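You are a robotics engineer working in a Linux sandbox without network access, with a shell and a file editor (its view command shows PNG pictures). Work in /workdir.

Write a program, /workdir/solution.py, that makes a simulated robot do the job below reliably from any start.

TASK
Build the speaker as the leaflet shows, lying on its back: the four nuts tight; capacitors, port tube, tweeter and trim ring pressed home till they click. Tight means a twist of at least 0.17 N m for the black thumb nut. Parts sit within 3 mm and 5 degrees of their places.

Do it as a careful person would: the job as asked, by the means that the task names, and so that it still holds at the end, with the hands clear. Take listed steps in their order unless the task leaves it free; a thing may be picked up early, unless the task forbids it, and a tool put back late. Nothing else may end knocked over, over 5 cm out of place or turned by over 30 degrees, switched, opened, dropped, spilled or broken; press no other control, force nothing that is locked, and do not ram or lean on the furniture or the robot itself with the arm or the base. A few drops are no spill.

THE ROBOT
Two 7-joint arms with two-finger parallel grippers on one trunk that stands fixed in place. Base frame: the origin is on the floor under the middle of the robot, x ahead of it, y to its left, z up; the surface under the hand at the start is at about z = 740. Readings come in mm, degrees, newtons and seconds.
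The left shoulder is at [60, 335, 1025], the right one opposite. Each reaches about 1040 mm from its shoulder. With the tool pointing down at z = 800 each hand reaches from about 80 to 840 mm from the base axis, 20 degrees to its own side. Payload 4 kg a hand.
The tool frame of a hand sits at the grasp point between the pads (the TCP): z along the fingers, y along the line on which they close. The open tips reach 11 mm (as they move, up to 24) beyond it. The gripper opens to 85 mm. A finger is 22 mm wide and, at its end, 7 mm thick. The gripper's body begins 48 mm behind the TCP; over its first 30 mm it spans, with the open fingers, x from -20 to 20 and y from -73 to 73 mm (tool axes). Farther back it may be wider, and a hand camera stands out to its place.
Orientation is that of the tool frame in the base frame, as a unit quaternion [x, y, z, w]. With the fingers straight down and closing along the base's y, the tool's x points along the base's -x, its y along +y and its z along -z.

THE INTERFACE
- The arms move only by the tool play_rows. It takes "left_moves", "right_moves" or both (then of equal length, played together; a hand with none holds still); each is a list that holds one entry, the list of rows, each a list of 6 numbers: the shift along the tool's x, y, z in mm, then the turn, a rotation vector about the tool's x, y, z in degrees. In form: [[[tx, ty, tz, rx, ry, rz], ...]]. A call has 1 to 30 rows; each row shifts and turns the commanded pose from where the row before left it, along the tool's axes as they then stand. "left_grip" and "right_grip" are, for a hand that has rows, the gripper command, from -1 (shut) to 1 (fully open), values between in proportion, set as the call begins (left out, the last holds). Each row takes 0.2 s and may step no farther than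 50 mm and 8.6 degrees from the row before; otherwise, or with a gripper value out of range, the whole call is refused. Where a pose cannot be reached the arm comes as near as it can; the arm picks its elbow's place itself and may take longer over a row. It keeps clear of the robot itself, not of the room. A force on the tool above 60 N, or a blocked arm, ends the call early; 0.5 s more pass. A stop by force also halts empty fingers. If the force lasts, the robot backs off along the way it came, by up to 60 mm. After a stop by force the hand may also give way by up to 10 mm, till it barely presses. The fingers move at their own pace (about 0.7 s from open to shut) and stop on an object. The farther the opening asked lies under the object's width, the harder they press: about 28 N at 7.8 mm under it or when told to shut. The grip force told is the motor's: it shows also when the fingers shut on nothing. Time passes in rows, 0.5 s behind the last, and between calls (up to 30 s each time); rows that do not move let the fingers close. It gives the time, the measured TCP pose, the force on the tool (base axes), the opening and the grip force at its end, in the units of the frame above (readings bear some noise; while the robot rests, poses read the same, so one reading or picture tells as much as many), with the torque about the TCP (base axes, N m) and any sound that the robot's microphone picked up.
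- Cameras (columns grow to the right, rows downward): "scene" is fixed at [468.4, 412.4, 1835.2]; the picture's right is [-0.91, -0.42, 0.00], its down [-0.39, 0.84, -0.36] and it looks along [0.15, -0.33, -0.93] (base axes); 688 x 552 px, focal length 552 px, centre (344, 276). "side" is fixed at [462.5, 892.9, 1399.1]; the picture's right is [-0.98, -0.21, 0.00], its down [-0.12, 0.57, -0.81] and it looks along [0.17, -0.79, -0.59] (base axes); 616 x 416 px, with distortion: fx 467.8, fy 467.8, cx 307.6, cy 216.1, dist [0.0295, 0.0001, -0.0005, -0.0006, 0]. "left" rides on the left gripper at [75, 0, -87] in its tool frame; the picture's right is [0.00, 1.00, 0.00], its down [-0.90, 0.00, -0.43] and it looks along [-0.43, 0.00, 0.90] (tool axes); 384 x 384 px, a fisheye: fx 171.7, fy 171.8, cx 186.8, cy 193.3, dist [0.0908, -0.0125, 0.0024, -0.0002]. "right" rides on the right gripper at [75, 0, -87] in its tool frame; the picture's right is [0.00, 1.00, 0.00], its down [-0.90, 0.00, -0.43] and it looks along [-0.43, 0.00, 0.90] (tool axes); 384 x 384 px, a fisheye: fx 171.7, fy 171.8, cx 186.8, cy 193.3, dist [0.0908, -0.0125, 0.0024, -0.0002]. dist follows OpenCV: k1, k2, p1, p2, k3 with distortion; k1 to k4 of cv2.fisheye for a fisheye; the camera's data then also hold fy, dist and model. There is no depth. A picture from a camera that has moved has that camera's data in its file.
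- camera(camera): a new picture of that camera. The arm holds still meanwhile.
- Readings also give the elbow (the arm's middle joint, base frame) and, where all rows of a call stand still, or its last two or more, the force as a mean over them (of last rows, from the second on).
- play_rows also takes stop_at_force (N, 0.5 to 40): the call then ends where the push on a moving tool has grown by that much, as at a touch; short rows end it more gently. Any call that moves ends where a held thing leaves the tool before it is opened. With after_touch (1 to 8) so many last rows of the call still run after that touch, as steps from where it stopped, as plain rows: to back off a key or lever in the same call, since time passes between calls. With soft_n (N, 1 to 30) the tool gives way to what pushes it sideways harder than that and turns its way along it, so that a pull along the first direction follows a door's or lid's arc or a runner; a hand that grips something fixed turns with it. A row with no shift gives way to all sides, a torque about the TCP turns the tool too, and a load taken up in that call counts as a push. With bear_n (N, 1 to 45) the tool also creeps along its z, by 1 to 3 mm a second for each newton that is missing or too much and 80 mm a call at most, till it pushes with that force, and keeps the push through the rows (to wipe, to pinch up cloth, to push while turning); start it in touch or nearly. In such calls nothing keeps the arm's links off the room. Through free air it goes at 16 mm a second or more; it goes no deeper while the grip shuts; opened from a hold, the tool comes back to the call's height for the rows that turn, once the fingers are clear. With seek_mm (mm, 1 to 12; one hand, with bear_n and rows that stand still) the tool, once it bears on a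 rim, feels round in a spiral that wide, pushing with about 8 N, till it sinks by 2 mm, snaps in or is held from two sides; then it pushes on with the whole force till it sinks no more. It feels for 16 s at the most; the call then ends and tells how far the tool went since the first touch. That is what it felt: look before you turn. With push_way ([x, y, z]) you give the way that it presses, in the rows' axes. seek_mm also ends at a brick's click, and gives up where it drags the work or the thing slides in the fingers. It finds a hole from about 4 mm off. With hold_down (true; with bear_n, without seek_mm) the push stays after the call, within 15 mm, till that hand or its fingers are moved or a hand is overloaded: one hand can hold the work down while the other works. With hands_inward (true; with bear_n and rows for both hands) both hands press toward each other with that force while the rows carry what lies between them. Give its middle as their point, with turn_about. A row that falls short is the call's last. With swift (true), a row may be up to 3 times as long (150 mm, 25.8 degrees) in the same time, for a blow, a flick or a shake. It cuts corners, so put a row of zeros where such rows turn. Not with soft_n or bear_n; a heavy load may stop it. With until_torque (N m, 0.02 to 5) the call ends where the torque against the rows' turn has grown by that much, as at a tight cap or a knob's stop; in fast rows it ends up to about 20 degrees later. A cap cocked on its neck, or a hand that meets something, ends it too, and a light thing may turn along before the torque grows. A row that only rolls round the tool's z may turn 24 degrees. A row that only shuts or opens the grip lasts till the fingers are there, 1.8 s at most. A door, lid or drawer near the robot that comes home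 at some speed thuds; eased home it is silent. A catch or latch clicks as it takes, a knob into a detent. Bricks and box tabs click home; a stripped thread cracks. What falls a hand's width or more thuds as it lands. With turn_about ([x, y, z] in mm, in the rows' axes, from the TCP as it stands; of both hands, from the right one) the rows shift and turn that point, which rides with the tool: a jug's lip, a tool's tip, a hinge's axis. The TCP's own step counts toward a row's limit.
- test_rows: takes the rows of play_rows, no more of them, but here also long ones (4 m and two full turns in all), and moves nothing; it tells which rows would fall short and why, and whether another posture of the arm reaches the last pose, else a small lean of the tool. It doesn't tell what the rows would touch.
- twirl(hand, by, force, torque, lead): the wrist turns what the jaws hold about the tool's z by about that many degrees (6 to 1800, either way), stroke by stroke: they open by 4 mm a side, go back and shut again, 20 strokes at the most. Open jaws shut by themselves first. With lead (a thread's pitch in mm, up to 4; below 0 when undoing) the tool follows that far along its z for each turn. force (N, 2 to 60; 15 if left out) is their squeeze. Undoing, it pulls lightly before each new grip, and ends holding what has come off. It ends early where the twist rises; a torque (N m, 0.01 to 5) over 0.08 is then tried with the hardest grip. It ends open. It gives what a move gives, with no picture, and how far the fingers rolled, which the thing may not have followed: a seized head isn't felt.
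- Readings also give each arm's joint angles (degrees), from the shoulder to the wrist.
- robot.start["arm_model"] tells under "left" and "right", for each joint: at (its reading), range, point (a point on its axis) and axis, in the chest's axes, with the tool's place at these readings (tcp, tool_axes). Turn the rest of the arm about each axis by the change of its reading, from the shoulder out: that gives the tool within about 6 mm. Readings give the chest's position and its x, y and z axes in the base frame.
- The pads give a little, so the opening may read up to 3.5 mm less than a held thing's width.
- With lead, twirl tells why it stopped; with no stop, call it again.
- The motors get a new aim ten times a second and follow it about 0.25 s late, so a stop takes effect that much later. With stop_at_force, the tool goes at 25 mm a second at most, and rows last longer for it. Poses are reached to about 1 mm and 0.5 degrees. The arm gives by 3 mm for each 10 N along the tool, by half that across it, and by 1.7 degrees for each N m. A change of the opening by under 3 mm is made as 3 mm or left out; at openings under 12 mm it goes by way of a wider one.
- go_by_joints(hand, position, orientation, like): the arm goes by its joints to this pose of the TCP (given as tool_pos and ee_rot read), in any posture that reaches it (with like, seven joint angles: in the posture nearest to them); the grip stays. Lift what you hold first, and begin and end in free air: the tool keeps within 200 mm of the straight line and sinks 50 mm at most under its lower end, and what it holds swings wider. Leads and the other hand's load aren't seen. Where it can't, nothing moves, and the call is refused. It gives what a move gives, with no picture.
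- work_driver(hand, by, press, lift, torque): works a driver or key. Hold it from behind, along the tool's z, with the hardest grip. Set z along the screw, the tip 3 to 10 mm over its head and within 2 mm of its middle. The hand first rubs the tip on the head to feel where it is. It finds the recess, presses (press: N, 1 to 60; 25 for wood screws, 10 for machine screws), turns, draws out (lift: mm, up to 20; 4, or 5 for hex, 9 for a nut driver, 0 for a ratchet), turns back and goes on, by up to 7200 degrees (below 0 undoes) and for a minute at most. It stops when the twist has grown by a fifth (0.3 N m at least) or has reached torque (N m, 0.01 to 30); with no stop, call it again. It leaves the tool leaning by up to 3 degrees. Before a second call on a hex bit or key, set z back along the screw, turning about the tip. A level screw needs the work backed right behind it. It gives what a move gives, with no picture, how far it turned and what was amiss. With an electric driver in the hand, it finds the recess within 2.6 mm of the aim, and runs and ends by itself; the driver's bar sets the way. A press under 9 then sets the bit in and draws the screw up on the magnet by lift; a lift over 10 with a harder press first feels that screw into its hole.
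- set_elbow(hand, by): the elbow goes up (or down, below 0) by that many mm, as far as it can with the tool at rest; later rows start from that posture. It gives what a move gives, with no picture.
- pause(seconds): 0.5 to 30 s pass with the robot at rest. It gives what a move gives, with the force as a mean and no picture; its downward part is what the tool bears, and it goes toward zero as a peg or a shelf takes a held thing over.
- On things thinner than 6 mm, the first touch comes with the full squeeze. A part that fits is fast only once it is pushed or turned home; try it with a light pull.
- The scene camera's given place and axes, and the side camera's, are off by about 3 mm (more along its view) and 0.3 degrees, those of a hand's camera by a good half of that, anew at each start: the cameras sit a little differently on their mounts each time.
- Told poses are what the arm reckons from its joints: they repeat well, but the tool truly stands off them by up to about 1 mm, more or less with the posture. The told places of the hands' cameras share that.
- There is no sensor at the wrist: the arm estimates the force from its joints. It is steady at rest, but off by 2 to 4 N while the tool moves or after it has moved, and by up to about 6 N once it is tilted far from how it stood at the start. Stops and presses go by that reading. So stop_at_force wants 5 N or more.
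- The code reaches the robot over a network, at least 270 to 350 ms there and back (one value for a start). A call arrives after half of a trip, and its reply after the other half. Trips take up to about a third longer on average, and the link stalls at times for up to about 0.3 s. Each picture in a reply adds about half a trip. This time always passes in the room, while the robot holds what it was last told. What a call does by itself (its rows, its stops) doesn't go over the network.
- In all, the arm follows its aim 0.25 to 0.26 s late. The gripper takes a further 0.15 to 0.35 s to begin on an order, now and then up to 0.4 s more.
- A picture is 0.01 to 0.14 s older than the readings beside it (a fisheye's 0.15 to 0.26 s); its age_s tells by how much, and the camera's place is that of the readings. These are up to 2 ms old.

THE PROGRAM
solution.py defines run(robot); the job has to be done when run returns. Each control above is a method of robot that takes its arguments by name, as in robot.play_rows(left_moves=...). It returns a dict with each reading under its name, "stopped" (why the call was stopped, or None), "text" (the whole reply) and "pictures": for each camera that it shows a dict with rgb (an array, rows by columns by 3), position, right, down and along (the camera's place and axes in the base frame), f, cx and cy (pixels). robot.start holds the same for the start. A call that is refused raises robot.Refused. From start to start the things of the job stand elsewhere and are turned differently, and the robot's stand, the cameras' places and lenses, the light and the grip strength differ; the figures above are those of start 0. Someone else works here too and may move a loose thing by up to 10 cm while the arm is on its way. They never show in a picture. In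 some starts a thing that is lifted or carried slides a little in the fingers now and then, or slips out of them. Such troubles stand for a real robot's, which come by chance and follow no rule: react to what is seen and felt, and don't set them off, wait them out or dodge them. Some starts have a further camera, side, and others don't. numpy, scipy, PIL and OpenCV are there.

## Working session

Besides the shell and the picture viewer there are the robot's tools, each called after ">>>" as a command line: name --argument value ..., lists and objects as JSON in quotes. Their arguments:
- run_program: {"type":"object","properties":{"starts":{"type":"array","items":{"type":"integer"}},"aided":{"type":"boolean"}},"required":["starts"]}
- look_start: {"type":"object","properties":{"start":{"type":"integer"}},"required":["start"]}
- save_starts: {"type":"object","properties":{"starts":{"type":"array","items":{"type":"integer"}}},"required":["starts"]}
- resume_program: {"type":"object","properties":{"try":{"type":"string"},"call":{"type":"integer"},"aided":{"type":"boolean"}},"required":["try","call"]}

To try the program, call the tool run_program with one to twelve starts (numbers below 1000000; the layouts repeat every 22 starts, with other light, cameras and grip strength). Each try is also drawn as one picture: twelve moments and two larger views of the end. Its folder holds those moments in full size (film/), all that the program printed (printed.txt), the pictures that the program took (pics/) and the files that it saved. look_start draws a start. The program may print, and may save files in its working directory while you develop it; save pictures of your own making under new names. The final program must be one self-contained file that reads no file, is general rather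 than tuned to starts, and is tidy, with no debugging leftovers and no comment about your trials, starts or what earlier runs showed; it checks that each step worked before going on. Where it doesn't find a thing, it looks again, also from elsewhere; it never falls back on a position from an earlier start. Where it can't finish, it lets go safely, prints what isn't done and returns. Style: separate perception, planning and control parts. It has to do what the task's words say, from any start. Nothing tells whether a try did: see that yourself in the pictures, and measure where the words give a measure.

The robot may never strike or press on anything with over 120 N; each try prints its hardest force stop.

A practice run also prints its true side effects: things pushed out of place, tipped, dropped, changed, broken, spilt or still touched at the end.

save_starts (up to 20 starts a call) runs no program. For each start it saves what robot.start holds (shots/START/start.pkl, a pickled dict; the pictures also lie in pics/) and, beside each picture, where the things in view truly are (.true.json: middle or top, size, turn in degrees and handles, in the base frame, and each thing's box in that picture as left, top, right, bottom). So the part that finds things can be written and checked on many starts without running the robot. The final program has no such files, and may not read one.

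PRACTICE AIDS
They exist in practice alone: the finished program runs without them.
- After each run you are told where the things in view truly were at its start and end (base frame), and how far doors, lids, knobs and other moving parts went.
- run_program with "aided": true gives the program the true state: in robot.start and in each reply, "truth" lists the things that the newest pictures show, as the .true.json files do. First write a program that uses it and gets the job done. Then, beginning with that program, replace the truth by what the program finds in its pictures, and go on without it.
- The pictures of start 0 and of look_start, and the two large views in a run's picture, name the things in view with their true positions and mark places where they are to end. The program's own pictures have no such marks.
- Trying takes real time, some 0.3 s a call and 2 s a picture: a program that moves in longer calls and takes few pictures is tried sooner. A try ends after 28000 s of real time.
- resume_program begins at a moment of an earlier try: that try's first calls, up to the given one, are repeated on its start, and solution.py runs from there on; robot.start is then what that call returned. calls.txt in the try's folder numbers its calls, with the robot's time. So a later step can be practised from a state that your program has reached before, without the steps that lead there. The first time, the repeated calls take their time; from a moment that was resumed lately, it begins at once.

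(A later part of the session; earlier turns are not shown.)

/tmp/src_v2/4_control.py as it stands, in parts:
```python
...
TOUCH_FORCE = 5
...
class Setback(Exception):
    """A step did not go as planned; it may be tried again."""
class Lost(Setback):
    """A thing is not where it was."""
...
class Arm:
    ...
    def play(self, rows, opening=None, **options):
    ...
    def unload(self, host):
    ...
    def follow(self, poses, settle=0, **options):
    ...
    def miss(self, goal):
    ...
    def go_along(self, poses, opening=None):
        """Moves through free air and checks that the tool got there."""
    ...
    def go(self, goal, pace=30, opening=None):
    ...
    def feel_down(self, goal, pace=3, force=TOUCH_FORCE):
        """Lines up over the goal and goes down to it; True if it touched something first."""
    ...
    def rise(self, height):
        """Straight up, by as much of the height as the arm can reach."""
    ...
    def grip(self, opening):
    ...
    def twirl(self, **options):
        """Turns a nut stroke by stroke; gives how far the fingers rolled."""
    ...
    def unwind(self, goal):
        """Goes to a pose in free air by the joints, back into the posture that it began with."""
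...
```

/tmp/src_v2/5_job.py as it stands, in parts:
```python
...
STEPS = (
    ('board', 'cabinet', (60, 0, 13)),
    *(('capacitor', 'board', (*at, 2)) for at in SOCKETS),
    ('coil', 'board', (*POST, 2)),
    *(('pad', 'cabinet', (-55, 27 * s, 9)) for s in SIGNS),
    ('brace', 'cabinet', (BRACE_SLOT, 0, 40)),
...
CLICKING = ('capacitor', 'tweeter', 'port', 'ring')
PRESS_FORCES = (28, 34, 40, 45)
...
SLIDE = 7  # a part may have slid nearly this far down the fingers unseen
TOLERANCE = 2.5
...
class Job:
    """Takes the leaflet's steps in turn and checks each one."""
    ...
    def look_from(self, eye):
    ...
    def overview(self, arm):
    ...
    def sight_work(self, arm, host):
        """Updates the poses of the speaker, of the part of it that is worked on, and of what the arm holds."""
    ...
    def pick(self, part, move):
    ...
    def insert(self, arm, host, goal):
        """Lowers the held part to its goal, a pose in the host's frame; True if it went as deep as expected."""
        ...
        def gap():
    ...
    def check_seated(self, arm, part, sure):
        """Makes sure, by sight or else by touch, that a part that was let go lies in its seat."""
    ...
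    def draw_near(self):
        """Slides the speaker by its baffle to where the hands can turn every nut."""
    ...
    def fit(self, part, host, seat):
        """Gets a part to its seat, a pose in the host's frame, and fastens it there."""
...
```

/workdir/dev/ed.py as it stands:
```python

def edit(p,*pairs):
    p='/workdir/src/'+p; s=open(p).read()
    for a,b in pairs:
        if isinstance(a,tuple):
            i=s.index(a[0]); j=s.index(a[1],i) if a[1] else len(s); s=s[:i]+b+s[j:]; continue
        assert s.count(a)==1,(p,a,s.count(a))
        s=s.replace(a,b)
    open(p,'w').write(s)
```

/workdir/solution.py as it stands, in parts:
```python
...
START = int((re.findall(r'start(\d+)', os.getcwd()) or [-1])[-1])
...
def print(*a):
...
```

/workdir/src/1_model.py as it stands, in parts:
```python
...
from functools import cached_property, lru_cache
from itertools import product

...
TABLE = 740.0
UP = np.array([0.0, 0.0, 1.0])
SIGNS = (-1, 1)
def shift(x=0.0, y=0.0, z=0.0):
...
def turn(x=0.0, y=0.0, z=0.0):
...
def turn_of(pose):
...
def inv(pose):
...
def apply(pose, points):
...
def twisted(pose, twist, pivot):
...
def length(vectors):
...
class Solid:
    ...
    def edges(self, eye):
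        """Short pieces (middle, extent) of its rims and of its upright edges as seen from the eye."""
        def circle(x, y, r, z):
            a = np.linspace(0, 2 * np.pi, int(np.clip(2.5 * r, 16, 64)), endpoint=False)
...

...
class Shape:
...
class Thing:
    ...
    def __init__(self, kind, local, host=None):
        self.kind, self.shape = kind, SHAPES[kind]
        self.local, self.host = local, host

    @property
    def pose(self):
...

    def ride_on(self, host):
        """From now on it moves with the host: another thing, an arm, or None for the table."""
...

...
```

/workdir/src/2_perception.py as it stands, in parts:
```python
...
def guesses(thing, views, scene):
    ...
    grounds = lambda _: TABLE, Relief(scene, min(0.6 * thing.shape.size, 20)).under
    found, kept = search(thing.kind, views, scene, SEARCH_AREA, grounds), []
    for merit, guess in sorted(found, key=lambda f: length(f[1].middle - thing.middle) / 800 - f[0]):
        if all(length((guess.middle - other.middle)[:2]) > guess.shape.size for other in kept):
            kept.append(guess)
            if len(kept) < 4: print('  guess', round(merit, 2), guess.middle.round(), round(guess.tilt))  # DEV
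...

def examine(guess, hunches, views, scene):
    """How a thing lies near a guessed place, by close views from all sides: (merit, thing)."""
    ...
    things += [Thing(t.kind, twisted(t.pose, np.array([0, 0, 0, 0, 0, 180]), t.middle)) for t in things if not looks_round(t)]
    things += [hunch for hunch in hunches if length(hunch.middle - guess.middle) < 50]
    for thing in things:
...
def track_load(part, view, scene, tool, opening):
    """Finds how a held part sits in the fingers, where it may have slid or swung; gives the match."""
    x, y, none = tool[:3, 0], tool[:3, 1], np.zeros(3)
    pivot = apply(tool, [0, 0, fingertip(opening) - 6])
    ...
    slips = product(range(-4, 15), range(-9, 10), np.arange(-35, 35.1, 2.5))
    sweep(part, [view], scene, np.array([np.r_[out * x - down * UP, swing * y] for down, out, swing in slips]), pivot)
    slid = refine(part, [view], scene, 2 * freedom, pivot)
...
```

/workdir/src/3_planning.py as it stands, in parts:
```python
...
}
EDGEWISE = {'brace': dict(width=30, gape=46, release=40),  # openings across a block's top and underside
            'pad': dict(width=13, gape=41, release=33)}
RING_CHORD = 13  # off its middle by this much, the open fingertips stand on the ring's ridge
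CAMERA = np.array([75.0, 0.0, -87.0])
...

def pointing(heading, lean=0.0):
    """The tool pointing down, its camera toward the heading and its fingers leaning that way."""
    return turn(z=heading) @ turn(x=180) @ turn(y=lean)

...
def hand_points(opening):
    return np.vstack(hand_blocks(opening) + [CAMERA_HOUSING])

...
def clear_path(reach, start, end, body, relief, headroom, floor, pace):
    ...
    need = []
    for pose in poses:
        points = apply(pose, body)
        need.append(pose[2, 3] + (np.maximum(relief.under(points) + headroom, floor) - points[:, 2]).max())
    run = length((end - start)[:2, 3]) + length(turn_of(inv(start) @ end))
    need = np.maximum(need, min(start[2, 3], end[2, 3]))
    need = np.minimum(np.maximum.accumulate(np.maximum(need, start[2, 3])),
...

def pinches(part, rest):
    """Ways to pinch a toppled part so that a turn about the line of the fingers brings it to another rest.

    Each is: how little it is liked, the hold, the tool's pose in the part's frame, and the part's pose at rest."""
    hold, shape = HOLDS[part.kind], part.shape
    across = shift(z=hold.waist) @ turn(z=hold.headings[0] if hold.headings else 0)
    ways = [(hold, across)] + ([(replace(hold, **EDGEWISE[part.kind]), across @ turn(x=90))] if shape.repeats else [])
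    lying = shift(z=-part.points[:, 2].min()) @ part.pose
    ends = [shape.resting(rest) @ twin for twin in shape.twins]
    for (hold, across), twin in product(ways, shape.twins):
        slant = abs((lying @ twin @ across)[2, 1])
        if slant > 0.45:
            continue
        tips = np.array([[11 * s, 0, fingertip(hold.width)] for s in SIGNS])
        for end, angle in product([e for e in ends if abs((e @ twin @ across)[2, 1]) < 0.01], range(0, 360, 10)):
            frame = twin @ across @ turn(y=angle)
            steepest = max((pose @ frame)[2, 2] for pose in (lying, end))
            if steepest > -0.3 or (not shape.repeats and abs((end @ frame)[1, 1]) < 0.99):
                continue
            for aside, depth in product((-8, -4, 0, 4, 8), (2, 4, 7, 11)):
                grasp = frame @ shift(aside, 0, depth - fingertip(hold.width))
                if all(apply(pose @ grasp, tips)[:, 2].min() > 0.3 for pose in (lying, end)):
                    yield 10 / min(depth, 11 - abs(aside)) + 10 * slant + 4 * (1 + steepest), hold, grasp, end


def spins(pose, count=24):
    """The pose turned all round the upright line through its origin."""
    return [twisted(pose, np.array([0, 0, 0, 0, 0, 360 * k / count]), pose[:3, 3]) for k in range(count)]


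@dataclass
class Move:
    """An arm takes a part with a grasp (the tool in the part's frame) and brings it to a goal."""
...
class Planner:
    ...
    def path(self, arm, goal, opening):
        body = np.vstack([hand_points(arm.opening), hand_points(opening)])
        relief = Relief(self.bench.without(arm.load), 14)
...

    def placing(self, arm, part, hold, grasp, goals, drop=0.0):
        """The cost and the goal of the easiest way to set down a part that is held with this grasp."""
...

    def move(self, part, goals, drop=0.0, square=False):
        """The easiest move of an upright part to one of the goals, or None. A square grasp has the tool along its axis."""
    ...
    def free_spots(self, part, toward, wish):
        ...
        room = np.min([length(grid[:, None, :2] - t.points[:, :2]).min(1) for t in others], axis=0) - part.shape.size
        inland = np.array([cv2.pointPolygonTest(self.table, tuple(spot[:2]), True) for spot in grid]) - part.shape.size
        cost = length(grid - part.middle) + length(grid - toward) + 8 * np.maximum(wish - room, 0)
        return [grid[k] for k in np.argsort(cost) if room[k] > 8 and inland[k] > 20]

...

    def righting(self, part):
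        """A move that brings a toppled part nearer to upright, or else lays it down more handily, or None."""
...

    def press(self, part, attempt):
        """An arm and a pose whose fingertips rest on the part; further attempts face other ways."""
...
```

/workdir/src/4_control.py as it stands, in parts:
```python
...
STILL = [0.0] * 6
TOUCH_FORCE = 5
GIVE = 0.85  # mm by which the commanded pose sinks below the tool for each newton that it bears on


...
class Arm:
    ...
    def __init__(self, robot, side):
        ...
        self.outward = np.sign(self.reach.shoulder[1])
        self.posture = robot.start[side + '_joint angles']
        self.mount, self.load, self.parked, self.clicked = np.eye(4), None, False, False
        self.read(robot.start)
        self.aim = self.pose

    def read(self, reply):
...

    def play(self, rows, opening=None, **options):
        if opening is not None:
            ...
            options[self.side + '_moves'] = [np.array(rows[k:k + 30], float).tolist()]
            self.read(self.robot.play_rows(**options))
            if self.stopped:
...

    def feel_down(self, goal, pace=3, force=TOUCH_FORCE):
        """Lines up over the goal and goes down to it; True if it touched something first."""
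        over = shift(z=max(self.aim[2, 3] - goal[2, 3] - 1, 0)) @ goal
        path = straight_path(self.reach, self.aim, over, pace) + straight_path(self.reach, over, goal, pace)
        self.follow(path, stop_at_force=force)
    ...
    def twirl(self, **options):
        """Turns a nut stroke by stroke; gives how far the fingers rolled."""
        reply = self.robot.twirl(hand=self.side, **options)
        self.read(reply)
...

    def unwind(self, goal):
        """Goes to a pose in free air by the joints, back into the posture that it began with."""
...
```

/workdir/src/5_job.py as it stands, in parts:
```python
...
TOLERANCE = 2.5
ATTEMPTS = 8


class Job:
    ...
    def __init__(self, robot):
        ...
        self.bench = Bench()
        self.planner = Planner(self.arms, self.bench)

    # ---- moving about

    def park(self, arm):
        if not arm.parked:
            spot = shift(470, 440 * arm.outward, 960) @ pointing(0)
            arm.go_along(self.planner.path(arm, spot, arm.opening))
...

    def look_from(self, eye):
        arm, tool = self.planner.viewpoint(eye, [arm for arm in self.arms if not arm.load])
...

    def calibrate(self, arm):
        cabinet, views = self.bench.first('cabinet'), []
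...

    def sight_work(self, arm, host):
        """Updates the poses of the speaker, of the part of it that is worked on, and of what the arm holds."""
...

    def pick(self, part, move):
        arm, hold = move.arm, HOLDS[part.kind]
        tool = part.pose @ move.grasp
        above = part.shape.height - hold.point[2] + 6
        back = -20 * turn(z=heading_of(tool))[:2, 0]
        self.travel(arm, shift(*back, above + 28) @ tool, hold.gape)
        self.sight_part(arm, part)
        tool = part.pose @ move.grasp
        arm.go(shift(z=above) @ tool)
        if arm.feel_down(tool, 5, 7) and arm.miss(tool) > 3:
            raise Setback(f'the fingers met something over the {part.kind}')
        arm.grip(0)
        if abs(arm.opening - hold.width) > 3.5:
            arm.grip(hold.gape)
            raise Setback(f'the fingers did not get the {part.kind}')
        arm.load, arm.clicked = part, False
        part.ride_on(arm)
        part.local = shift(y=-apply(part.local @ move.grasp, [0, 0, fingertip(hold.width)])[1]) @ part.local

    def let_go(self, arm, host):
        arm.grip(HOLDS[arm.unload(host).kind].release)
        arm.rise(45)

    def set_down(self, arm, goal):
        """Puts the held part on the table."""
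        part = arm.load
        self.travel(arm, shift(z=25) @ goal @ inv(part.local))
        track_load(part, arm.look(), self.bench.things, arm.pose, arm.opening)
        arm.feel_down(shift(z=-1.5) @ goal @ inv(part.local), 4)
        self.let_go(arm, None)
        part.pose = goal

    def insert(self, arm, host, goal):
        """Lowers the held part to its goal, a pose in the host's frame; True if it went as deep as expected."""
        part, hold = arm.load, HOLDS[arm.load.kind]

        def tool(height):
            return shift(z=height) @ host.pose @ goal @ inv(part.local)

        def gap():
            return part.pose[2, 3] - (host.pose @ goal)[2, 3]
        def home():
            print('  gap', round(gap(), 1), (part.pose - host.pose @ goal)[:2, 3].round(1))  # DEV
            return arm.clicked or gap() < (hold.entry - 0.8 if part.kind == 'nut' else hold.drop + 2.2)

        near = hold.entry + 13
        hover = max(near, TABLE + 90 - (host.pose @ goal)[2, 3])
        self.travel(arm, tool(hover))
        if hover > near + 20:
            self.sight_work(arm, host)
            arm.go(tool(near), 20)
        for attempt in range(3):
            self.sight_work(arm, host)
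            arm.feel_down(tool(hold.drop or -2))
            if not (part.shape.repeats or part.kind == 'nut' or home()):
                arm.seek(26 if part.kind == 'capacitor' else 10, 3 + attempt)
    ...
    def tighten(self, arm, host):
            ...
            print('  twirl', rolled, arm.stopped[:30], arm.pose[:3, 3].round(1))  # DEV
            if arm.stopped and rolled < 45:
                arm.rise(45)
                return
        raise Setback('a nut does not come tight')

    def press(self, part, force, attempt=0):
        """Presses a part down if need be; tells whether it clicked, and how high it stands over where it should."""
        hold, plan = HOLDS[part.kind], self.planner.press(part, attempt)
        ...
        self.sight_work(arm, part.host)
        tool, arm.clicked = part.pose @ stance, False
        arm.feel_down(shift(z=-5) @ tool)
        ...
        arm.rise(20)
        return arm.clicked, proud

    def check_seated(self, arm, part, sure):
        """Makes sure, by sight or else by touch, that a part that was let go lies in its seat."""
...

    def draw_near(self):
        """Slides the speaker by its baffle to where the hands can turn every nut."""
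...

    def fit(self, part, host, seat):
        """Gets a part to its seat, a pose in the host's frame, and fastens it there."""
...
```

```bash
cd /workdir/dev; python3 - <<'E'
from ed import edit
edit('3_planning.py',
(("EDGEWISE = ","RING_CHORD"),"FOAM_GIVE = 12\n"),
(("def pinches(","def spins("),'''def pinches(part, rest):
    """Ways to pinch a toppled part that let the hand lay it down in one of its rests, the best liked first.

    Each is: how little it is liked, the hold, the tool's pose in the part's frame, and the twin of the rest it ends in."""
    hold, shape, found = HOLDS[part.kind], part.shape, []
    lying, resting = shift(z=-part.points[:, 2].min()) @ part.pose, shape.resting(shape.rests[rest])
    across = shift(z=hold.waist) @ turn(z=hold.headings[0] if hold.headings else 0)
    endwise = replace(hold, width=shape.height - FOAM_GIVE * (part.kind == 'pad'), gape=shape.height + 14, release=shape.height + 8)
    ways = [(hold, twin @ across) for twin in shape.twins]
    if shape.repeats or rest == part.rest:
        ways += [(endwise, shift(z=shape.height / 2) @ turn(x=90 * s)) for s in SIGNS]
    for hold, line in ways:
        slant = abs((lying @ line)[2, 1])
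        if slant > 0.55:
            continue
        if rest == part.rest:
            twins = [max(shape.twins, key=lambda t: (resting @ t)[2, :3] @ lying[2, :3])]
        else:
            twins = [t for t in shape.twins if abs((resting @ t @ line)[1 - bool(shape.repeats):2, 1]).max() > 0.999]
        tips = [(11 * s, (hold.gape / 2 + 7) * t, fingertip(hold.width)) for s in SIGNS for t in SIGNS]
        for twin, angle in product(twins, range(0, 360, 10)):
            frames = [pose @ line @ turn(y=angle) for pose in (lying, resting @ twin)]
            flatness = 1 + max(frame[2, 2] for frame in frames)
            for aside, depth in product(range(-8, 9, 2), (2, 4, 7, 11)) if flatness < 0.7 else ():
                offset = shift(aside, 0, depth - fingertip(hold.width))
                if all(apply(f @ offset, tips)[:, 2].min() > 0.3 and apply(f @ offset, BULK)[:, 2].min() > 10 for f in frames):
                    rank = 10 / min(depth, 11 - abs(aside)) + 8 * slant + 4 * flatness
                    found.append((rank, hold, line @ turn(y=angle) @ offset, twin))
    return sorted(found, key=lambda pinch: pinch[0])


'''),
("""

def pointing(""","""WRIST = np.array([(*turn(z=angle)[:2, 0] * 48, z) for angle in range(0, 360, 20) for z in range(-150, -360, -15)])
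BULK = np.array([(100, 0, -76), (-37, 0, -68), (-48, 0, -150)])  # the corners that come lowest when the hand leans


def pointing("""),
("[CAMERA_HOUSING])","[CAMERA_HOUSING, WRIST])"),
("for spot in grid]) - part.shape.size","for spot in grid])"),("inland[k] > 20","inland[k] > 35"),
(("    def righting(","    def press("),'''    def takings(self, part, options):
        """Those of the pinches that an arm can make, each as its cost, the arm and the pinch."""
        others = self.bench.without(part)
        for pinch, arm in product(options, self.arms):
            rank, hold, grasp, _ = pinch
            cost = rank + self.awkwardness(arm, part.pose @ grasp, hand_points(hold.gape), others, 90)
            if cost < np.inf and clearance(apply(part.pose @ grasp, hand_points(hold.gape)), [part]) > 0:
                yield cost, arm, pinch

    def handy_poses(self, part, rest):
        """Poses on the table in one of the part's rests from which it can be brought nearer to upright."""
        spots, start, resting = [], part.local, part.shape.resting(part.shape.rests[rest])
        for spot in self.free_spots(part, self.bench.work.middle, 70):
            if len(spots) < 8 and all(length(spot - other) > 70 for other in spots):
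                spots.append(spot)
        poses = [spun @ resting for spot in spots for spun in spins(shift(*spot), 12)]
        if not rest:
            return poses
        part.pose, handy = resting, []
        onward = pinches(part, rest - 1)
        for part.pose in poses:
            if any(self.takings(part, onward[::len(onward) // 40 + 1])):
                handy.append(part.pose)
        part.local = start
        return handy

    def righting(self, part):
        """A move that brings a toppled part nearer to upright, or else lays it down more handily, or None."""
        for rest in (part.rest - 1, part.rest):
            least, best, poses = np.inf, None, self.handy_poses(part, rest)
            for cost, arm, (rank, hold, grasp, twin) in islice(self.takings(part, pinches(part, rest)), 150 * bool(poses)):
                if rank + 2 > least:
                    break
                if cost < least:
                    extra, goal = self.placing(arm, part, hold, grasp, [pose @ twin for pose in poses])
                    if cost + extra < least:
                        least, best = cost + extra, Move(arm, hold, grasp, goal)
            if best:
                return best
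        return None

'''))
edit('1_model.py',("import product","import islice, product"))
E
grep -n -B2 -A2 "^WRIST" ../src/3_planning.py; export OMP_NUM_THREADS=1; sed -i 's/(-76, -100, -125))))WRIST/(-76, -100, -125))))\nWRIST/' ../src/3_planning.py;  python3 t12.py 014_start31 0 > /tmp/a & python3 t12.py 014_start12 1; wait; cat /tmp/a
```

```text
38-CAMERA = np.array([75.0, 0.0, -87.0])
39-CAMERA_HOUSING = np.array(list(product(np.linspace(40, 100, 5), np.linspace(-35, 35, 6), (-76, -100, -125))))
40:WRIST = np.array([(*turn(z=angle)[:2, 0] * 48, z) for angle in range(0, 360, 20) for z in range(-150, -360, -15)])
41-BULK = np.array([(100, 0, -76), (-37, 0, -68), (-48, 0, -150)])  # the corners that come lowest when the hand leans
42-
capacitor rest1 at [ 760. -224.  748.]: [r 0/43→0/20 rest1 655,-234 5s] [r -20/17→70/-55 rest0 555,-60 1s]
capacitor rest2 at [ 711. -222.  752.]: [r -20/-72→70/99 rest1 680,-135 3s] [r -20/63→70/64 rest0 730,-109 1s]
capacitor rest1 at [ 676. -340.  748.]: [r 0/-71→0/-4 rest1 730,-285 5s] [r 60/109→-30/-58 rest0 630,-210 2s]
capacitor rest2 at [ 700. -357.  752.]: [r -20/52→70/99 rest1 680,-135 4s] [r -20/63→70/64 rest0 730,-110 1s]
coil rest1 at [ 638. -319.  756.]: [r 0/17→0/2 rest1 680,-360 4s] [r -40/72→50/-3 rest0 705,-310 3s]
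pad rest1 at [ 610. -139.  777.]: [r -30/-43→60/-10 rest0 730,-260 1s]
pad rest2 at [ 612. -155.  757.]: [r -30/-25→60/-4 rest1 680,-310 6s] [r -50/65→40/-3 rest0 680,-310 3s]
pad rest1 at [ 605. -294.  777.]: [r -40/-42→50/-8 rest0 655,-285 3s]
pad rest2 at [ 580. -300.  757.]: [r -30/-48→60/-8 rest1 655,-285 8s] [r -50/63→40/0 rest0 605,-334 5s]
brace rest1 at [ 619. -409.  804.]: [r -20/7→70/4 rest0 655,-360 0s]
brace rest2 at [ 606. -395.  746.]: [r 40/-27→-50/-39 rest1 580,-360 1s] [r 50/56→-40/-42 rest0 605,-360 4s]
dowel rest1 at [ 511. -156.  744.]: [r 0/-10→0/0 rest1 605,-335 2s] [r -40/-69→50/-3 rest0 680,-310 2s]
dowel rest1 at [ 560. -157.  744.]: [r 0/-32→0/0 rest1 605,-335 2s] [r -40/-69→50/-3 rest0 680,-310 2s]
dowel rest1 at [ 559. -207.  744.]: NONE 2s (gap 1.3)
dowel rest1 at [ 567. -231.  744.]: [l 50/-80→-40/-92 rest0 605,-109 1s]
nut rest1 at [508. 434. 752.]: [l -30/-76→60/57 rest0 655,-160 1s]
nut rest2 at [554. 431. 747.]: [l 60/-72→-30/30 rest1 555,240 3s] [l -30/-122→60/57 rest0 655,-160 1s]
nut rest1 at [546. 430. 752.]: [l -30/-89→60/73 rest0 780,439 1s]
nut rest2 at [542. 372. 747.]: [r 60/6→-30/119 rest1 555,240 3s] [l -20/8→70/77 rest0 554,240 1s]
nut rest1 at [523. 314. 752.]: [l -30/-19→60/58 rest0 655,-185 0s]
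nut rest2 at [527. 355. 747.]: [r 60/8→-30/119 rest1 555,240 3s] [l -20/8→70/77 rest0 555,240 1s]
nut rest1 at [630. 236. 752.]: [l -30/50→60/58 rest0 655,-185 1s]
nut rest2 at [602. 248. 747.]: [r 60/-64→-30/123 rest1 605,240 3s] [l -20/8→70/16 rest0 680,240 1s]
tweeter rest1 at [837. 425. 764.]: [l 33/-56→-40/29 rest0 580,240 2s]
tweeter rest2 at [918. 416. 762.]: [l 55/-60→-37/30 rest1 605,240 2s] [l -12/-135→60/0 rest0 805,340 7s]
port rest1 at [845. 292. 758.]: [l 33/88→-50/50 rest0 630,240 2s]
port rest2 at [903. 273. 767.]: [l -40/137→57/14 rest1 730,-235 2s] [r -13/-26→70/4 rest0 680,-359 1s]
woofer rest1 at [849. 177. 781.]: [l 10/-86→10/-14 rest1 855,240 3s] [l 2/43→60/-3 rest0 855,365 1s]
capacitor rest1 at [ 771. -259.  748.]: [r 10/9→10/78 rest1 680,-160 4s] [r -20/64→70/-55 rest0 555,-60 1s]
capacitor rest2 at [ 770. -271.  752.]: [r -30/84→60/99 rest1 680,-160 4s] [r -20/64→70/-55 rest0 555,-60 1s]
capacitor rest1 at [ 742. -305.  748.]: [r 60/22→-30/-58 rest0 630,-210 1s]
capacitor rest2 at [ 665. -352.  752.]: [r -20/-35→70/99 rest1 680,-135 4s] [r -20/63→70/64 rest0 755,-110 1s]
coil rest1 at [ 656. -285.  756.]: [r -20/8→70/-16 rest0 780,-210 1s]
pad rest1 at [ 606. -113.  777.]: [r 10/83→10/-4 rest1 705,-285 7s] [r -40/67→50/-7 rest0 705,-285 4s]
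pad rest2 at [ 635. -164.  757.]: [r 50/56→-40/-59 rest1 655,-160 4s] [r 50/22→-40/68 rest0 705,-285 1s]
pad rest1 at [ 639. -286.  777.]: [r 50/-10→-40/-51 rest0 630,-260 2s]
pad rest2 at [ 584. -303.  757.]: [r -40/37→50/-7 rest1 705,-285 2s] [r -40/67→50/-7 rest0 705,-285 5s]
brace rest1 at [ 552. -415.  804.]: [r -40/-22→50/-3 rest0 680,-310 3s]
brace rest2 at [ 599. -402.  746.]: [r -20/24→70/-4 rest1 680,-309 1s] [r -50/-69→40/-3 rest0 680,-310 4s]
dowel rest1 at [ 583. -193.  744.]: [l 50/-27→-40/-91 rest0 605,-135 1s]
dowel rest1 at [ 577. -172.  744.]: [r -40/-41→50/-12 rest0 655,-260 1s]
dowel rest1 at [ 588. -196.  744.]: [r 50/113→-40/-16 rest0 555,-385 1s]
dowel rest1 at [ 554. -311.  744.]: [r 0/-73→0/0 rest1 630,-335 5s] [r -40/-69→50/-7 rest0 680,-285 2s]
nut rest1 at [527. 442. 752.]: [l -30/-111→60/58 rest0 655,-185 1s]
nut rest2 at [590. 471. 747.]: [l 60/-119→-30/30 rest1 555,240 3s] [l -20/-128→70/59 rest0 705,-235 1s]
nut rest1 at [567. 361. 752.]: [l -10/-2→-10/37 rest1 555,240 4s] [r 70/-34→-20/69 rest0 655,-235 1s]
nut rest2 at [554. 434. 747.]: [r 60/-19→-30/119 rest1 555,240 4s] [l -20/8→70/55 rest0 705,-160 1s]
nut rest1 at [511. 355. 752.]: [l -20/-74→70/53 rest0 755,-185 1s]
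nut rest2 at [520. 294. 747.]: [r 60/11→-30/119 rest1 555,240 4s] [l -20/8→70/53 rest0 755,-185 1s]
nut rest1 at [543. 210. 752.]: [l -10/90→-10/59 rest1 555,290 5s] [l -30/-94→60/55 rest0 680,-160 1s]
nut rest2 at [531. 224. 747.]: [l 60/-75→-30/49 rest1 555,290 4s] [l -30/-94→60/55 rest0 680,-160 1s]
tweeter rest1 at [781. 429. 764.]: [l -22/59→50/0 rest0 780,340 1s]
tweeter rest2 at [814. 499. 762.]: [l -47/95→47/11 rest1 755,-210 2s] [r -2/-29→70/-11 rest0 730,-260 0s]
port rest1 at [823. 406. 758.]: [l 17/-33→17/64 rest1 780,340 3s] [l -13/48→70/0 rest0 780,340 0s]
port rest2 at [834. 399. 767.]: [l 60/10→-37/97 rest1 780,440 3s] [l -13/-56→70/0 rest0 780,340 0s]
woofer rest1 at [853. 219. 781.]: [l 10/-77→10/-13 rest1 855,240 3s] [l 2/43→60/2 rest0 830,315 1s]
```

```bash
cd /workdir/dev; python3 - <<'E'
from ed import edit
edit('1_model.py',
("""        self.local, self.host = local, host
""","""        self.local, self.host = local, host
        self.haunts = []  # poses at which it is worth looking for if it gets lost
"""),
('''    def ride_on(self''','''    def lies_at(self, pose, above):
        """Whether it has that pose, but for standing up to so much higher."""
        off = self.pose[:3, 3] - pose[:3, 3]
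        turned = min(length(turn_of(inv(pose) @ self.pose @ twin)) for twin in self.shape.twins)
        return length(off[:2]) < 3 and -3 < off[2] < above and turned < 9

    def put_at(self, pose):
        """It now lies loose at this pose."""
        self.host = None
        self.local = pose @ self.shape.twins[-1] if self.shape.flips and pose[2, 2] < 0 else pose

    def ride_on(self'''))

edit('2_perception.py',
("""    found, kept = search(thing.kind, views, scene, SEARCH_AREA, grounds), []
""","""    found, kept = search(thing.kind, views, scene, SEARCH_AREA, grounds), []
    for hunch in (Thing(thing.kind, pose) for pose in thing.haunts):
        found.append((1.5 * track(hunch, views, scene, 3) + resemblance(hunch, views, scene), hunch))
"""),
("def examine(guess, hunches,","def examine(guess, haunts,"),
("    things += [hunch for hunch in hunches if length(hunch.middle - guess.middle) < 50]","    things += [Thing(guess.kind, pose) for pose in haunts if length((pose - guess.pose)[:2, 3]) < 40]"),
("""    x, y, none = tool[:3, 0], tool[:3, 1], np.zeros(3)""","""    x, y, z, none = *tool[:3, :3].T, np.zeros(3)"""),
("np.r_[out * x - down * UP, swing * y]","np.r_[out * x + down * z, swing * y]"))

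edit('3_planning.py',
("""            twins = [t for t in shape.twins if abs((resting @ t @ line)[1 - bool(shape.repeats):2, 1]).max() > 0.999]
""","""            level = (t for t in shape.twins if abs((resting @ t @ line)[2, 1]) < 0.01)
            twins = {tuple((resting @ t)[2].round(2)): t for t in level}.values()
"""),
("""        for part.pose in poses:
            if any(self.takings(part, onward[::len(onward) // 40 + 1])):
                handy.append(part.pose)
""","""        for pose in poses:
            part.pose = pose
            if any(self.takings(part, onward[::len(onward) // 40 + 1])):
                handy.append(pose)
"""),
("for rest in (part.rest - 1, part.rest):","for rest in range(max(part.rest - 1, 0), part.rest + 1):"),
('''    def move(self, part''','''    def can_place(self, arm, goal, most, drop=0.0):
        """Whether the hand can make up for how its load has swung in the fingers, by so many degrees at most."""
        part, move = arm.load, arm.move
        swing = length(turn_of(part.local @ move.grasp))
        return swing < 3 or swing < most and self.placing(arm, part, move.hold, inv(part.local), [goal], drop)[0] < np.inf

    def move(self, part'''))

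edit('4_control.py',
("TOUCH_FORCE = 5\n","TOUCH_FORCE = 5\nEASY_POSTURE = [10, 45, 0, 75, 0, 60, 0]\n"),
(("        self.posture = robot","    def play("),'''        self.mount = np.eye(4)
        self.load = self.move = self.taken_from = None
        self.parked = self.clicked = self.tangled = False
        self.read(robot.start)
        self.aim = self.pose

    def ask(self, control, **arguments):
        try:
            reply = getattr(self.robot, control)(**arguments)
        except self.robot.Refused as refusal:
            self.aim = self.pose
            raise Setback(f'the robot refused: {refusal}') from refusal
        self.clicked |= any(sound in str(reply.get('heard')) for sound in ('snap', 'click'))
        return reply

    def read(self, reply):
        self.pose = shift(*reply[self.side + '_tool_pos'])
        self.pose[:3, :3] = Rotation.from_quat(reply[self.side + '_ee_rot']).as_matrix()
        self.force = np.array(reply[self.side + '_force'])
        self.opening = reply[self.side + '_opening']
        self.stopped = reply.get('stopped') or ''

'''),
("self.read(self.robot.play_rows(**options))","self.read(self.ask('play_rows', **options))"),
("""            self.aim = self.pose
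            raise Setback(f'the {self.side} arm fell short')""","""            self.aim, self.tangled = self.pose, True
            raise Setback(f'the {self.side} arm fell short')"""),
(("    def feel_down(","        path = straight"),'''    def feel_down(self, goal, pace=3, force=TOUCH_FORCE, up=UP):
        """Lines up over the goal and goes down to it; True if it touched something first."""
        over = shift(*up * max(self.aim[2, 3] - goal[2, 3] - 1, 0) / up[2]) @ goal
'''),
("self.robot.twirl(hand","self.ask('twirl', hand"),
(("    def unwind(",None),'''    def swing_to(self, goal):
        """Goes to a pose in free air by the joints, into an easy posture."""
        self.tangled = False
        self.read(self.ask('go_by_joints', hand=self.side, position=goal[:3, 3].tolist(), like=EASY_POSTURE,
                           orientation=Rotation.from_matrix(goal[:3, :3]).as_quat().tolist()))
        self.aim = self.pose

    def look(self):
        return View(self.ask('camera', camera=self.side)['pictures'][self.side], self.pose, self.opening, self.mount)


'''))

edit('5_job.py',
("ATTEMPTS = 8\n","""SWING_HEIGHT = TABLE + 240
LIKELY, CERTAIN = 0.45, 0.8
WHIMS = (0, 0, 60, -60, 30, 110, -110, -30, 0, 60)  # one for each attempt at a step
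"""),
("""        self.planner = Planner(self.arms, self.bench)
""","""        self.planner = Planner(self.arms, self.bench)
        self.lost = []

    @property
    def clicked(self):
        return any(arm.clicked for arm in self.arms)
"""),
(("    def park(","    def look_from("),'''    def cross(self, arm, goal, opening=None):
        """Goes to a pose over everything in between; to and from a flat lean it goes by the joints."""
        width, ends = round(arm.opening if opening is None else opening), (arm.aim, goal)
        flat = max(angle_between(pose[:3, 2], -UP) for pose in ends) > 45
        if arm.tangled or (flat and length(turn_of(inv(goal) @ arm.aim)) > 15):
            here, there = (arm.reach.drawn_in(shift(z=SWING_HEIGHT - pose[2, 3]) @ pose, 20) for pose in ends)
            arm.follow(self.planner.path(arm, here, width), settle=2, opening=opening)
            arm.swing_to(there)
        arm.go_along(self.planner.path(arm, goal, width), opening)

    def park(self, arm):
        if not arm.parked:
            self.cross(arm, shift(470, 440 * arm.outward, 960) @ pointing(0))
            arm.parked = True

    def travel(self, arm, goal, opening=None):
        """Goes to a pose with the other arm out of the way."""
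        self.park(next(other for other in self.arms if other is not arm))
        arm.parked = False
        self.cross(arm, goal, opening)

'''),
(("    def calibrate(","    def sight_work("),'''    def look_over_table(self):
        return [self.look_from(eye) for eye in table_grid(((600, 900), (-420, 500)), 220, TABLE + 260).reshape(-1, 3)]

    def look_round(self, spot):
        return [self.look_from([*apply(turn(z=angle), [70, 0, 0])[:2] + spot[:2], TABLE + 260]) for angle in (180, 60, -60)]

    def look_closely(self, arm, spot, height):
        views = []
        for tool in self.planner.circle(arm, spot, height):
            self.travel(arm, tool, 85)
            views.append(arm.look())
        return views

    def calibrate(self, arm):
        cabinet = self.bench.first('cabinet')
        views = self.look_closely(arm, cabinet.middle, TABLE + 145)
        calibrate_mount(cabinet, views, [])
        settle_way_round(cabinet, views, [])
        mount = calibrate_mount(cabinet, views, [])
        print('  calibrated', round(match(cabinet, views, []), 2))  # DEV
        if match(cabinet, views, []) < PLAIN:
            raise Setback('the cabinet is not found')
        arm.mount = mount

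    def survey(self):
        """Finds the cabinet and all the parts."""
        self.bench.things = []
        seen = [self.overview(arm) for arm in self.arms]
        views = seen[0] + seen[1]
        self.bench.things.append(detect('cabinet', views, [], 1, lambda _: TABLE)[0][1])
        for arm, own in zip(self.arms, seen):
            self.calibrate(arm)
            for view in own:
                view.set_mount(arm.mount)
        missing = self.bench.take_stock(views) and self.bench.take_stock(self.look_over_table())
        if missing:
            raise Setback('not found: ' + ', '.join(missing))
        self.planner.mark_table()

    def hunt(self, thing, views, scene):
        """Looks closely at the places where the views suggest the thing; gives the best find and its merit."""
        best = 0, None
        for guess in guesses(thing, views, scene):
            arm = min((arm for arm in self.arms if not arm.load), key=lambda arm: length(guess.middle - arm.reach.shoulder))
            close = self.look_closely(arm, guess.middle, guess.points[:, 2].max() + 25 + guess.shape.size / 2)
            best = max(best, examine(guess, thing.haunts, close, scene), key=lambda find: find[0])
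            if best[0] > CERTAIN:
                break
        return best

    def locate(self, thing):
        """Finds a thing again that has been moved or has fallen."""
        bench = self.bench
        whole = thing is bench.work
        riders = [bench.first('cabinet'), *bench.fitted] if whole else [t for t in bench.things if t.host is thing]
        scene, views = bench.without(thing, *riders), self.look_round(thing.middle)
        merit, found = self.hunt(thing, views, scene)
        if merit < LIKELY:
            merit, found = self.hunt(thing, views + self.look_over_table(), scene)
        if merit < LIKELY:
            raise Setback(f'the {thing.kind} cannot be found')
        print('  found', thing.kind, round(merit, 2), found.middle.round(), round(found.tilt), 'was', thing.middle.round())  # DEV
        if whole:
            bench.move_work(found.pose)
        else:
            thing.put_at(found.pose)

    def sight_part(self, arm, part):
        """Updates the pose of a loose part from close by. A dowel hardly shows, so its holder is looked at."""
        target = part.host if part.host is self.bench.first('holder') else part
        before = target.pose
        for aside in (0, 45):
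            if aside:
                self.travel(arm, arm.reach.drawn_in(shift(z=40) @ arm.aim @ shift(-aside), 10))
            quality = track(target, [arm.look()], self.bench.things, 2 if target.kind == 'dowel' else 6)
            print('  sight', target.kind, round(quality, 2), (target.pose - before)[:2, 3].round(1))  # DEV
            if quality > SEEN:
                return
            target.pose = before
            if target.kind == 'dowel':
                return
        raise Lost(target)

'''),
(("    def pick(","    def insert("),'''    def pick(self, part, move):
        arm, hold = move.arm, move.hold
        tool = part.pose @ move.grasp
        up = unit(UP - tool[2, 1] * tool[:3, 1])
        above = (part.points[:, 2].max() - apply(tool, hand_points(hold.width))[:, 2].min() + 6) * up / up[2]
        back = turn(z=heading_of(tool))[:2, 0] * -max(20, 55 * tool[2, 0])
        self.travel(arm, self.planner.raised(shift(*back, 28) @ shift(*above) @ tool, hold.gape), hold.gape)
        self.sight_part(arm, part)
        tool = part.pose @ move.grasp
        arm.go_along(self.planner.approach(arm, shift(*above) @ tool))
        if arm.feel_down(tool, 5, 7, up) and arm.miss(tool) > 3:
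            raise Setback(f'the fingers met something over the {part.kind}')
        arm.grip(0)
        if abs(arm.opening - hold.width) > 3.5:
            print('  missed', arm.opening)  # DEV
            arm.grip(hold.gape)
            raise Lost(part)
        arm.load, arm.move, arm.taken_from = part, move, part.pose
        part.haunts.append(part.pose)
        part.ride_on(arm)
        part.local = shift(y=-apply(part.local @ move.grasp, [0, 0, fingertip(hold.width)])[1]) @ part.local

    def let_go(self, arm, host):
        arm.unload(host)
        arm.grip(arm.move.hold.release)
        arm.rise(45)

    def set_down(self, arm, goal):
        """Puts the held part down. If it has swung further than the hand can make up for, it is left to settle."""
        part, tool = arm.load, goal @ arm.move.grasp
        self.travel(arm, shift(z=40) @ tool)
        track_load(part, arm.look(), self.bench.things, arm.pose, arm.opening)
        if self.planner.can_place(arm, goal, 90):
            tool = goal @ inv(part.local)
        arm.feel_down(shift(z=-1.5) @ tool, 4)
        self.let_go(arm, None)
        part.put_at(goal)

    def make_ready(self, part, seat):
        """Rights a part and brings it within reach as need be; gives the move to its seat."""
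        for _ in range(6):
            move = not part.rest and self.planner.seating(part, seat)
            if move:
                return move
            move = (not part.rest and self.planner.relay(part, seat)) or (part.shape.falls and self.planner.righting(part))
            if not move:
                break
            print('  relay', part.rest, move.arm.side, move.goal[:3, 3].round(), [round(np.degrees(np.arcsin((p @ move.grasp)[2, 0]))) for p in (part.pose, move.goal)])  # DEV
            self.pick(part, move)
            self.set_down(move.arm, move.goal)
        raise Setback(f'no hand can bring the {part.kind} to its place')

'''),
("return arm.clicked or gap()","return self.clicked or gap()"),
("""        near = hold.entry + 13
""","""        def sight():
            self.sight_work(arm, host)
            off_axis = part.kind == 'nut' and (length(part.local[:2, 3]) > 1.8 or part.local[2, 2] > -0.998)
            if off_axis or not self.planner.can_place(arm, host.pose @ goal, 12, hold.drop):
                raise Setback(f'the {part.kind} has shifted in the fingers')

        near = hold.entry + 13
"""),
("""            self.sight_work(arm, host)
            arm.go(tool(near), 20)""","""            sight()
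            arm.go(tool(near), 20)"""),
("""            self.sight_work(arm, host)
            arm.feel_down(tool(hold.drop""","""            sight()
            arm.feel_down(tool(hold.drop"""),
("if arm.stopped and rolled < 45:","if 'torque' in arm.stopped and rolled < 45:"),
("""        raise Setback('a nut does not come tight')""","""        raise Lost(nut)"""),
("""        arm.unload(host)
        if FAST""","""        nut = arm.unload(host)
        if FAST"""),
('''tells whether it clicked, and how high it stands over where it should."""''','''tells how high it stands over where it should."""'''),
("tool, arm.clicked = part.pose @ stance, False","tool = part.pose @ stance"),
("return arm.clicked, proud","return proud"),
(("    def check_seated(","    def draw_near("),'''    def looks_seated(self, arm, part):
        view, seat = self.sight_work(arm, part.host), part.local
        quality = track(part, [view], self.bench.things, 3)
        print('  seated', part.kind, round(quality, 2), (part.local - seat)[:2, 3].round(1))  # DEV
        plain = quality > PLAIN and length((part.local - seat)[:3, 3]) < 2
        if not (plain and part.kind == 'board'):
            part.local = seat
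        return plain

    def click_home(self, part):
        for attempt, force in enumerate(PRESS_FORCES):
            if not (self.clicked or -TOLERANCE < self.press(part, force, attempt) < SLIDE or self.clicked):
                raise Lost(part)
        if not self.clicked:
            raise Setback(f'the {part.kind} does not click')

'''),
(("    def fit(",None),'''    def fit(self, part, host, seat, afresh):
        """Gets a part to its seat, a pose in the host's frame, fastens it there and checks it by sight or touch.

        A part that seems to lie there already is only checked, unless it is to be put in afresh."""
        nut, sure = part.kind == 'nut', False
        if nut:
            self.draw_near()
        there = part.lies_at(host.pose @ seat, HOLDS['nut'].entry if nut else 3.5)
        if nut or afresh or not there:
            move = self.make_ready(part, host.pose @ seat)
            arm, goal = move.arm, inv(host.pose) @ move.goal
            self.pick(part, move)
            sure = (nut and there) or self.insert(arm, host, goal)
            (self.tighten if nut else self.let_go)(arm, host)
        part.host, part.local = host, seat
        if FAST and nut: return  # DEV
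        if part.kind in CLICKING:
            self.click_home(part)
        elif not (sure and part.kind != 'pad' and self.looks_seated(arm, part)) and abs(self.press(part, 8)) > TOLERANCE:
            raise Lost(part)

    # ---- keeping at it

    def recover(self):
        """Gets the hands clear and empty, and finds what was lost."""
        for arm in self.arms:
            if not arm.parked and arm.pose[2, 3] < SWING_HEIGHT - 45:
                arm.rise(45)
        while self.lost:
            self.locate(self.lost[0])
            del self.lost[0]
        for arm in self.arms:
            if arm.load:
                self.set_down(arm, arm.taken_from)

    def persist(self, task):
        """Tries a task, which is told the number of the attempt, until it succeeds."""
        for attempt, whim in enumerate(WHIMS):
            self.planner.whim = whim
            try:
                if attempt:
                    self.recover()
                return task(attempt)
            except Setback as setback:
                print('SETBACK', setback)  # DEV
                if attempt == len(WHIMS) - 1:
                    raise
                if isinstance(setback, Lost) and setback.thing not in self.lost:
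                    self.lost.append(setback.thing)

    def step(self, kind, host, place):
        host, seat = self.bench.first(host), shift(*place)
        loose = [t for t in self.bench.things if t.kind == kind and t not in self.bench.fitted]
        part = (max if kind == 'nut' else min)(loose, key=lambda t: length(t.middle - host.middle))
        part.haunts += [part.pose, host.pose @ seat]
        for arm in self.arms:
            arm.clicked = False
        self.persist(lambda attempt: self.fit(part, host, seat, afresh=attempt % 2 == 0 and not self.clicked))
        self.bench.fitted.append(part)

    def withdraw(self):
        """Puts down what is still held and takes both hands away from the table."""
        self.lost = []
        for arm in sorted(self.arms, key=lambda arm: not arm.load):
            if arm.load:
                self.set_down(arm, arm.taken_from)
            self.park(arm)


def run(robot):
    job, done = Job(robot), 0
    try:
        job.persist(lambda _: job.survey())
        for step in STEPS:
            job.step(*step)
            done += 1
        print('The speaker is built.')
    except Setback as setback:
        print(f'Stopped: {setback}. Not fitted:', ', '.join(kind for kind, _, _ in STEPS[done:]))
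    try:
        job.persist(lambda _: job.withdraw())
    except Setback as setback:
        print(f'The hands are not clear: {setback}.')
'''))

edit('3_planning.py',
(("    def circle(","    def placing("),'''    def raised(self, tool, opening, gap=12):
        """The pose, lifted if need be so that the hand is that far over all that stands under it."""
        hand = apply(tool, hand_points(opening))
        return shift(z=max((Relief(self.bench.things, 4).under(hand) + gap - hand[:, 2]).max(), 0)) @ tool

    def approach(self, arm, goal):
        """A short path to a pose nearby and lower down: straight if there is room, else across and then down."""
        paths = [straight_path(arm.reach, arm.aim, goal, pace) for pace in (8, 30)]
        hand = np.vstack([apply(pose, hand_points(round(arm.opening))) for pose in paths[0]])
        if clearance(hand, self.bench.things) > 3:
            return paths[1]
        corner = shift(z=arm.aim[2, 3] - goal[2, 3]) @ goal
        return straight_path(arm.reach, arm.aim, corner, 30) + [corner] + straight_path(arm.reach, corner, goal, 20)

    def circle(self, arm, spot, height):
        """Poses over a spot that show it from four sides."""
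        headings = azimuth(spot - arm.reach.shoulder) + arm.outward * np.array([120, 40, -40, -120])
        tools = (arm.reach.drawn_in(shift(*spot[:2], height) @ pointing(heading), 25) for heading in headings)
        return [arm.reach.drawn_in(self.raised(tool, 85, 25), 10) for tool in tools]

'''),
("hand_points(arm.opening), hand_points(opening)","hand_points(round(arm.opening)), hand_points(opening)"))
E
cat > x_drop.py <<'E'
# forced slips: each part is let fall once, some way into its first carry to the seat
EXP_STARTS = ()
_insert, _dropped = Job.insert, []
_rng = np.random.default_rng(START)
def _dropping(job, arm, host, goal):
    part = arm.load
    if part not in _dropped and _rng.uniform() < DROP_P.get(part.kind, 0):
        arm.rise(_rng.uniform(30, 70))
        d = unit((job.bench.work.middle - part.middle)[:2]) * _rng.uniform(0, 25)
        arm.go(twisted(arm.aim, np.r_[d, 0, _rng.normal(0, 4, 2), 0], part.middle))
        _dropped.append(part); print('DROP', part.kind, part.middle.round())
        arm.unload(None); arm.grip(HOLDS[part.kind].gape)
        raise Lost(part)
    _dropped.append(part)
    return _insert(job, arm, host, goal)
Job.insert = _dropping
_locate = Job.locate
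def _told(job, thing):
    try: _locate(job, thing)
    finally:
        tr = [t for e in SPY.log[-8:] for t in e[2].get('truth') or [] if thing.kind in t['name']]
        print('  TRUE', [(t['centre'], t.get('tilt')) for t in sorted(tr, key=lambda t: length(t['centre'] - thing.middle))[:1]])
Job.locate = _told
DROP_P = dict.fromkeys(HOLDS, 0.8)
E
FAST=1 ./build.sh None dev/x_drop.py; cd ..; python3 -m pyflakes solution.py 2>/dev/null | head
```

```text
(no output)
```

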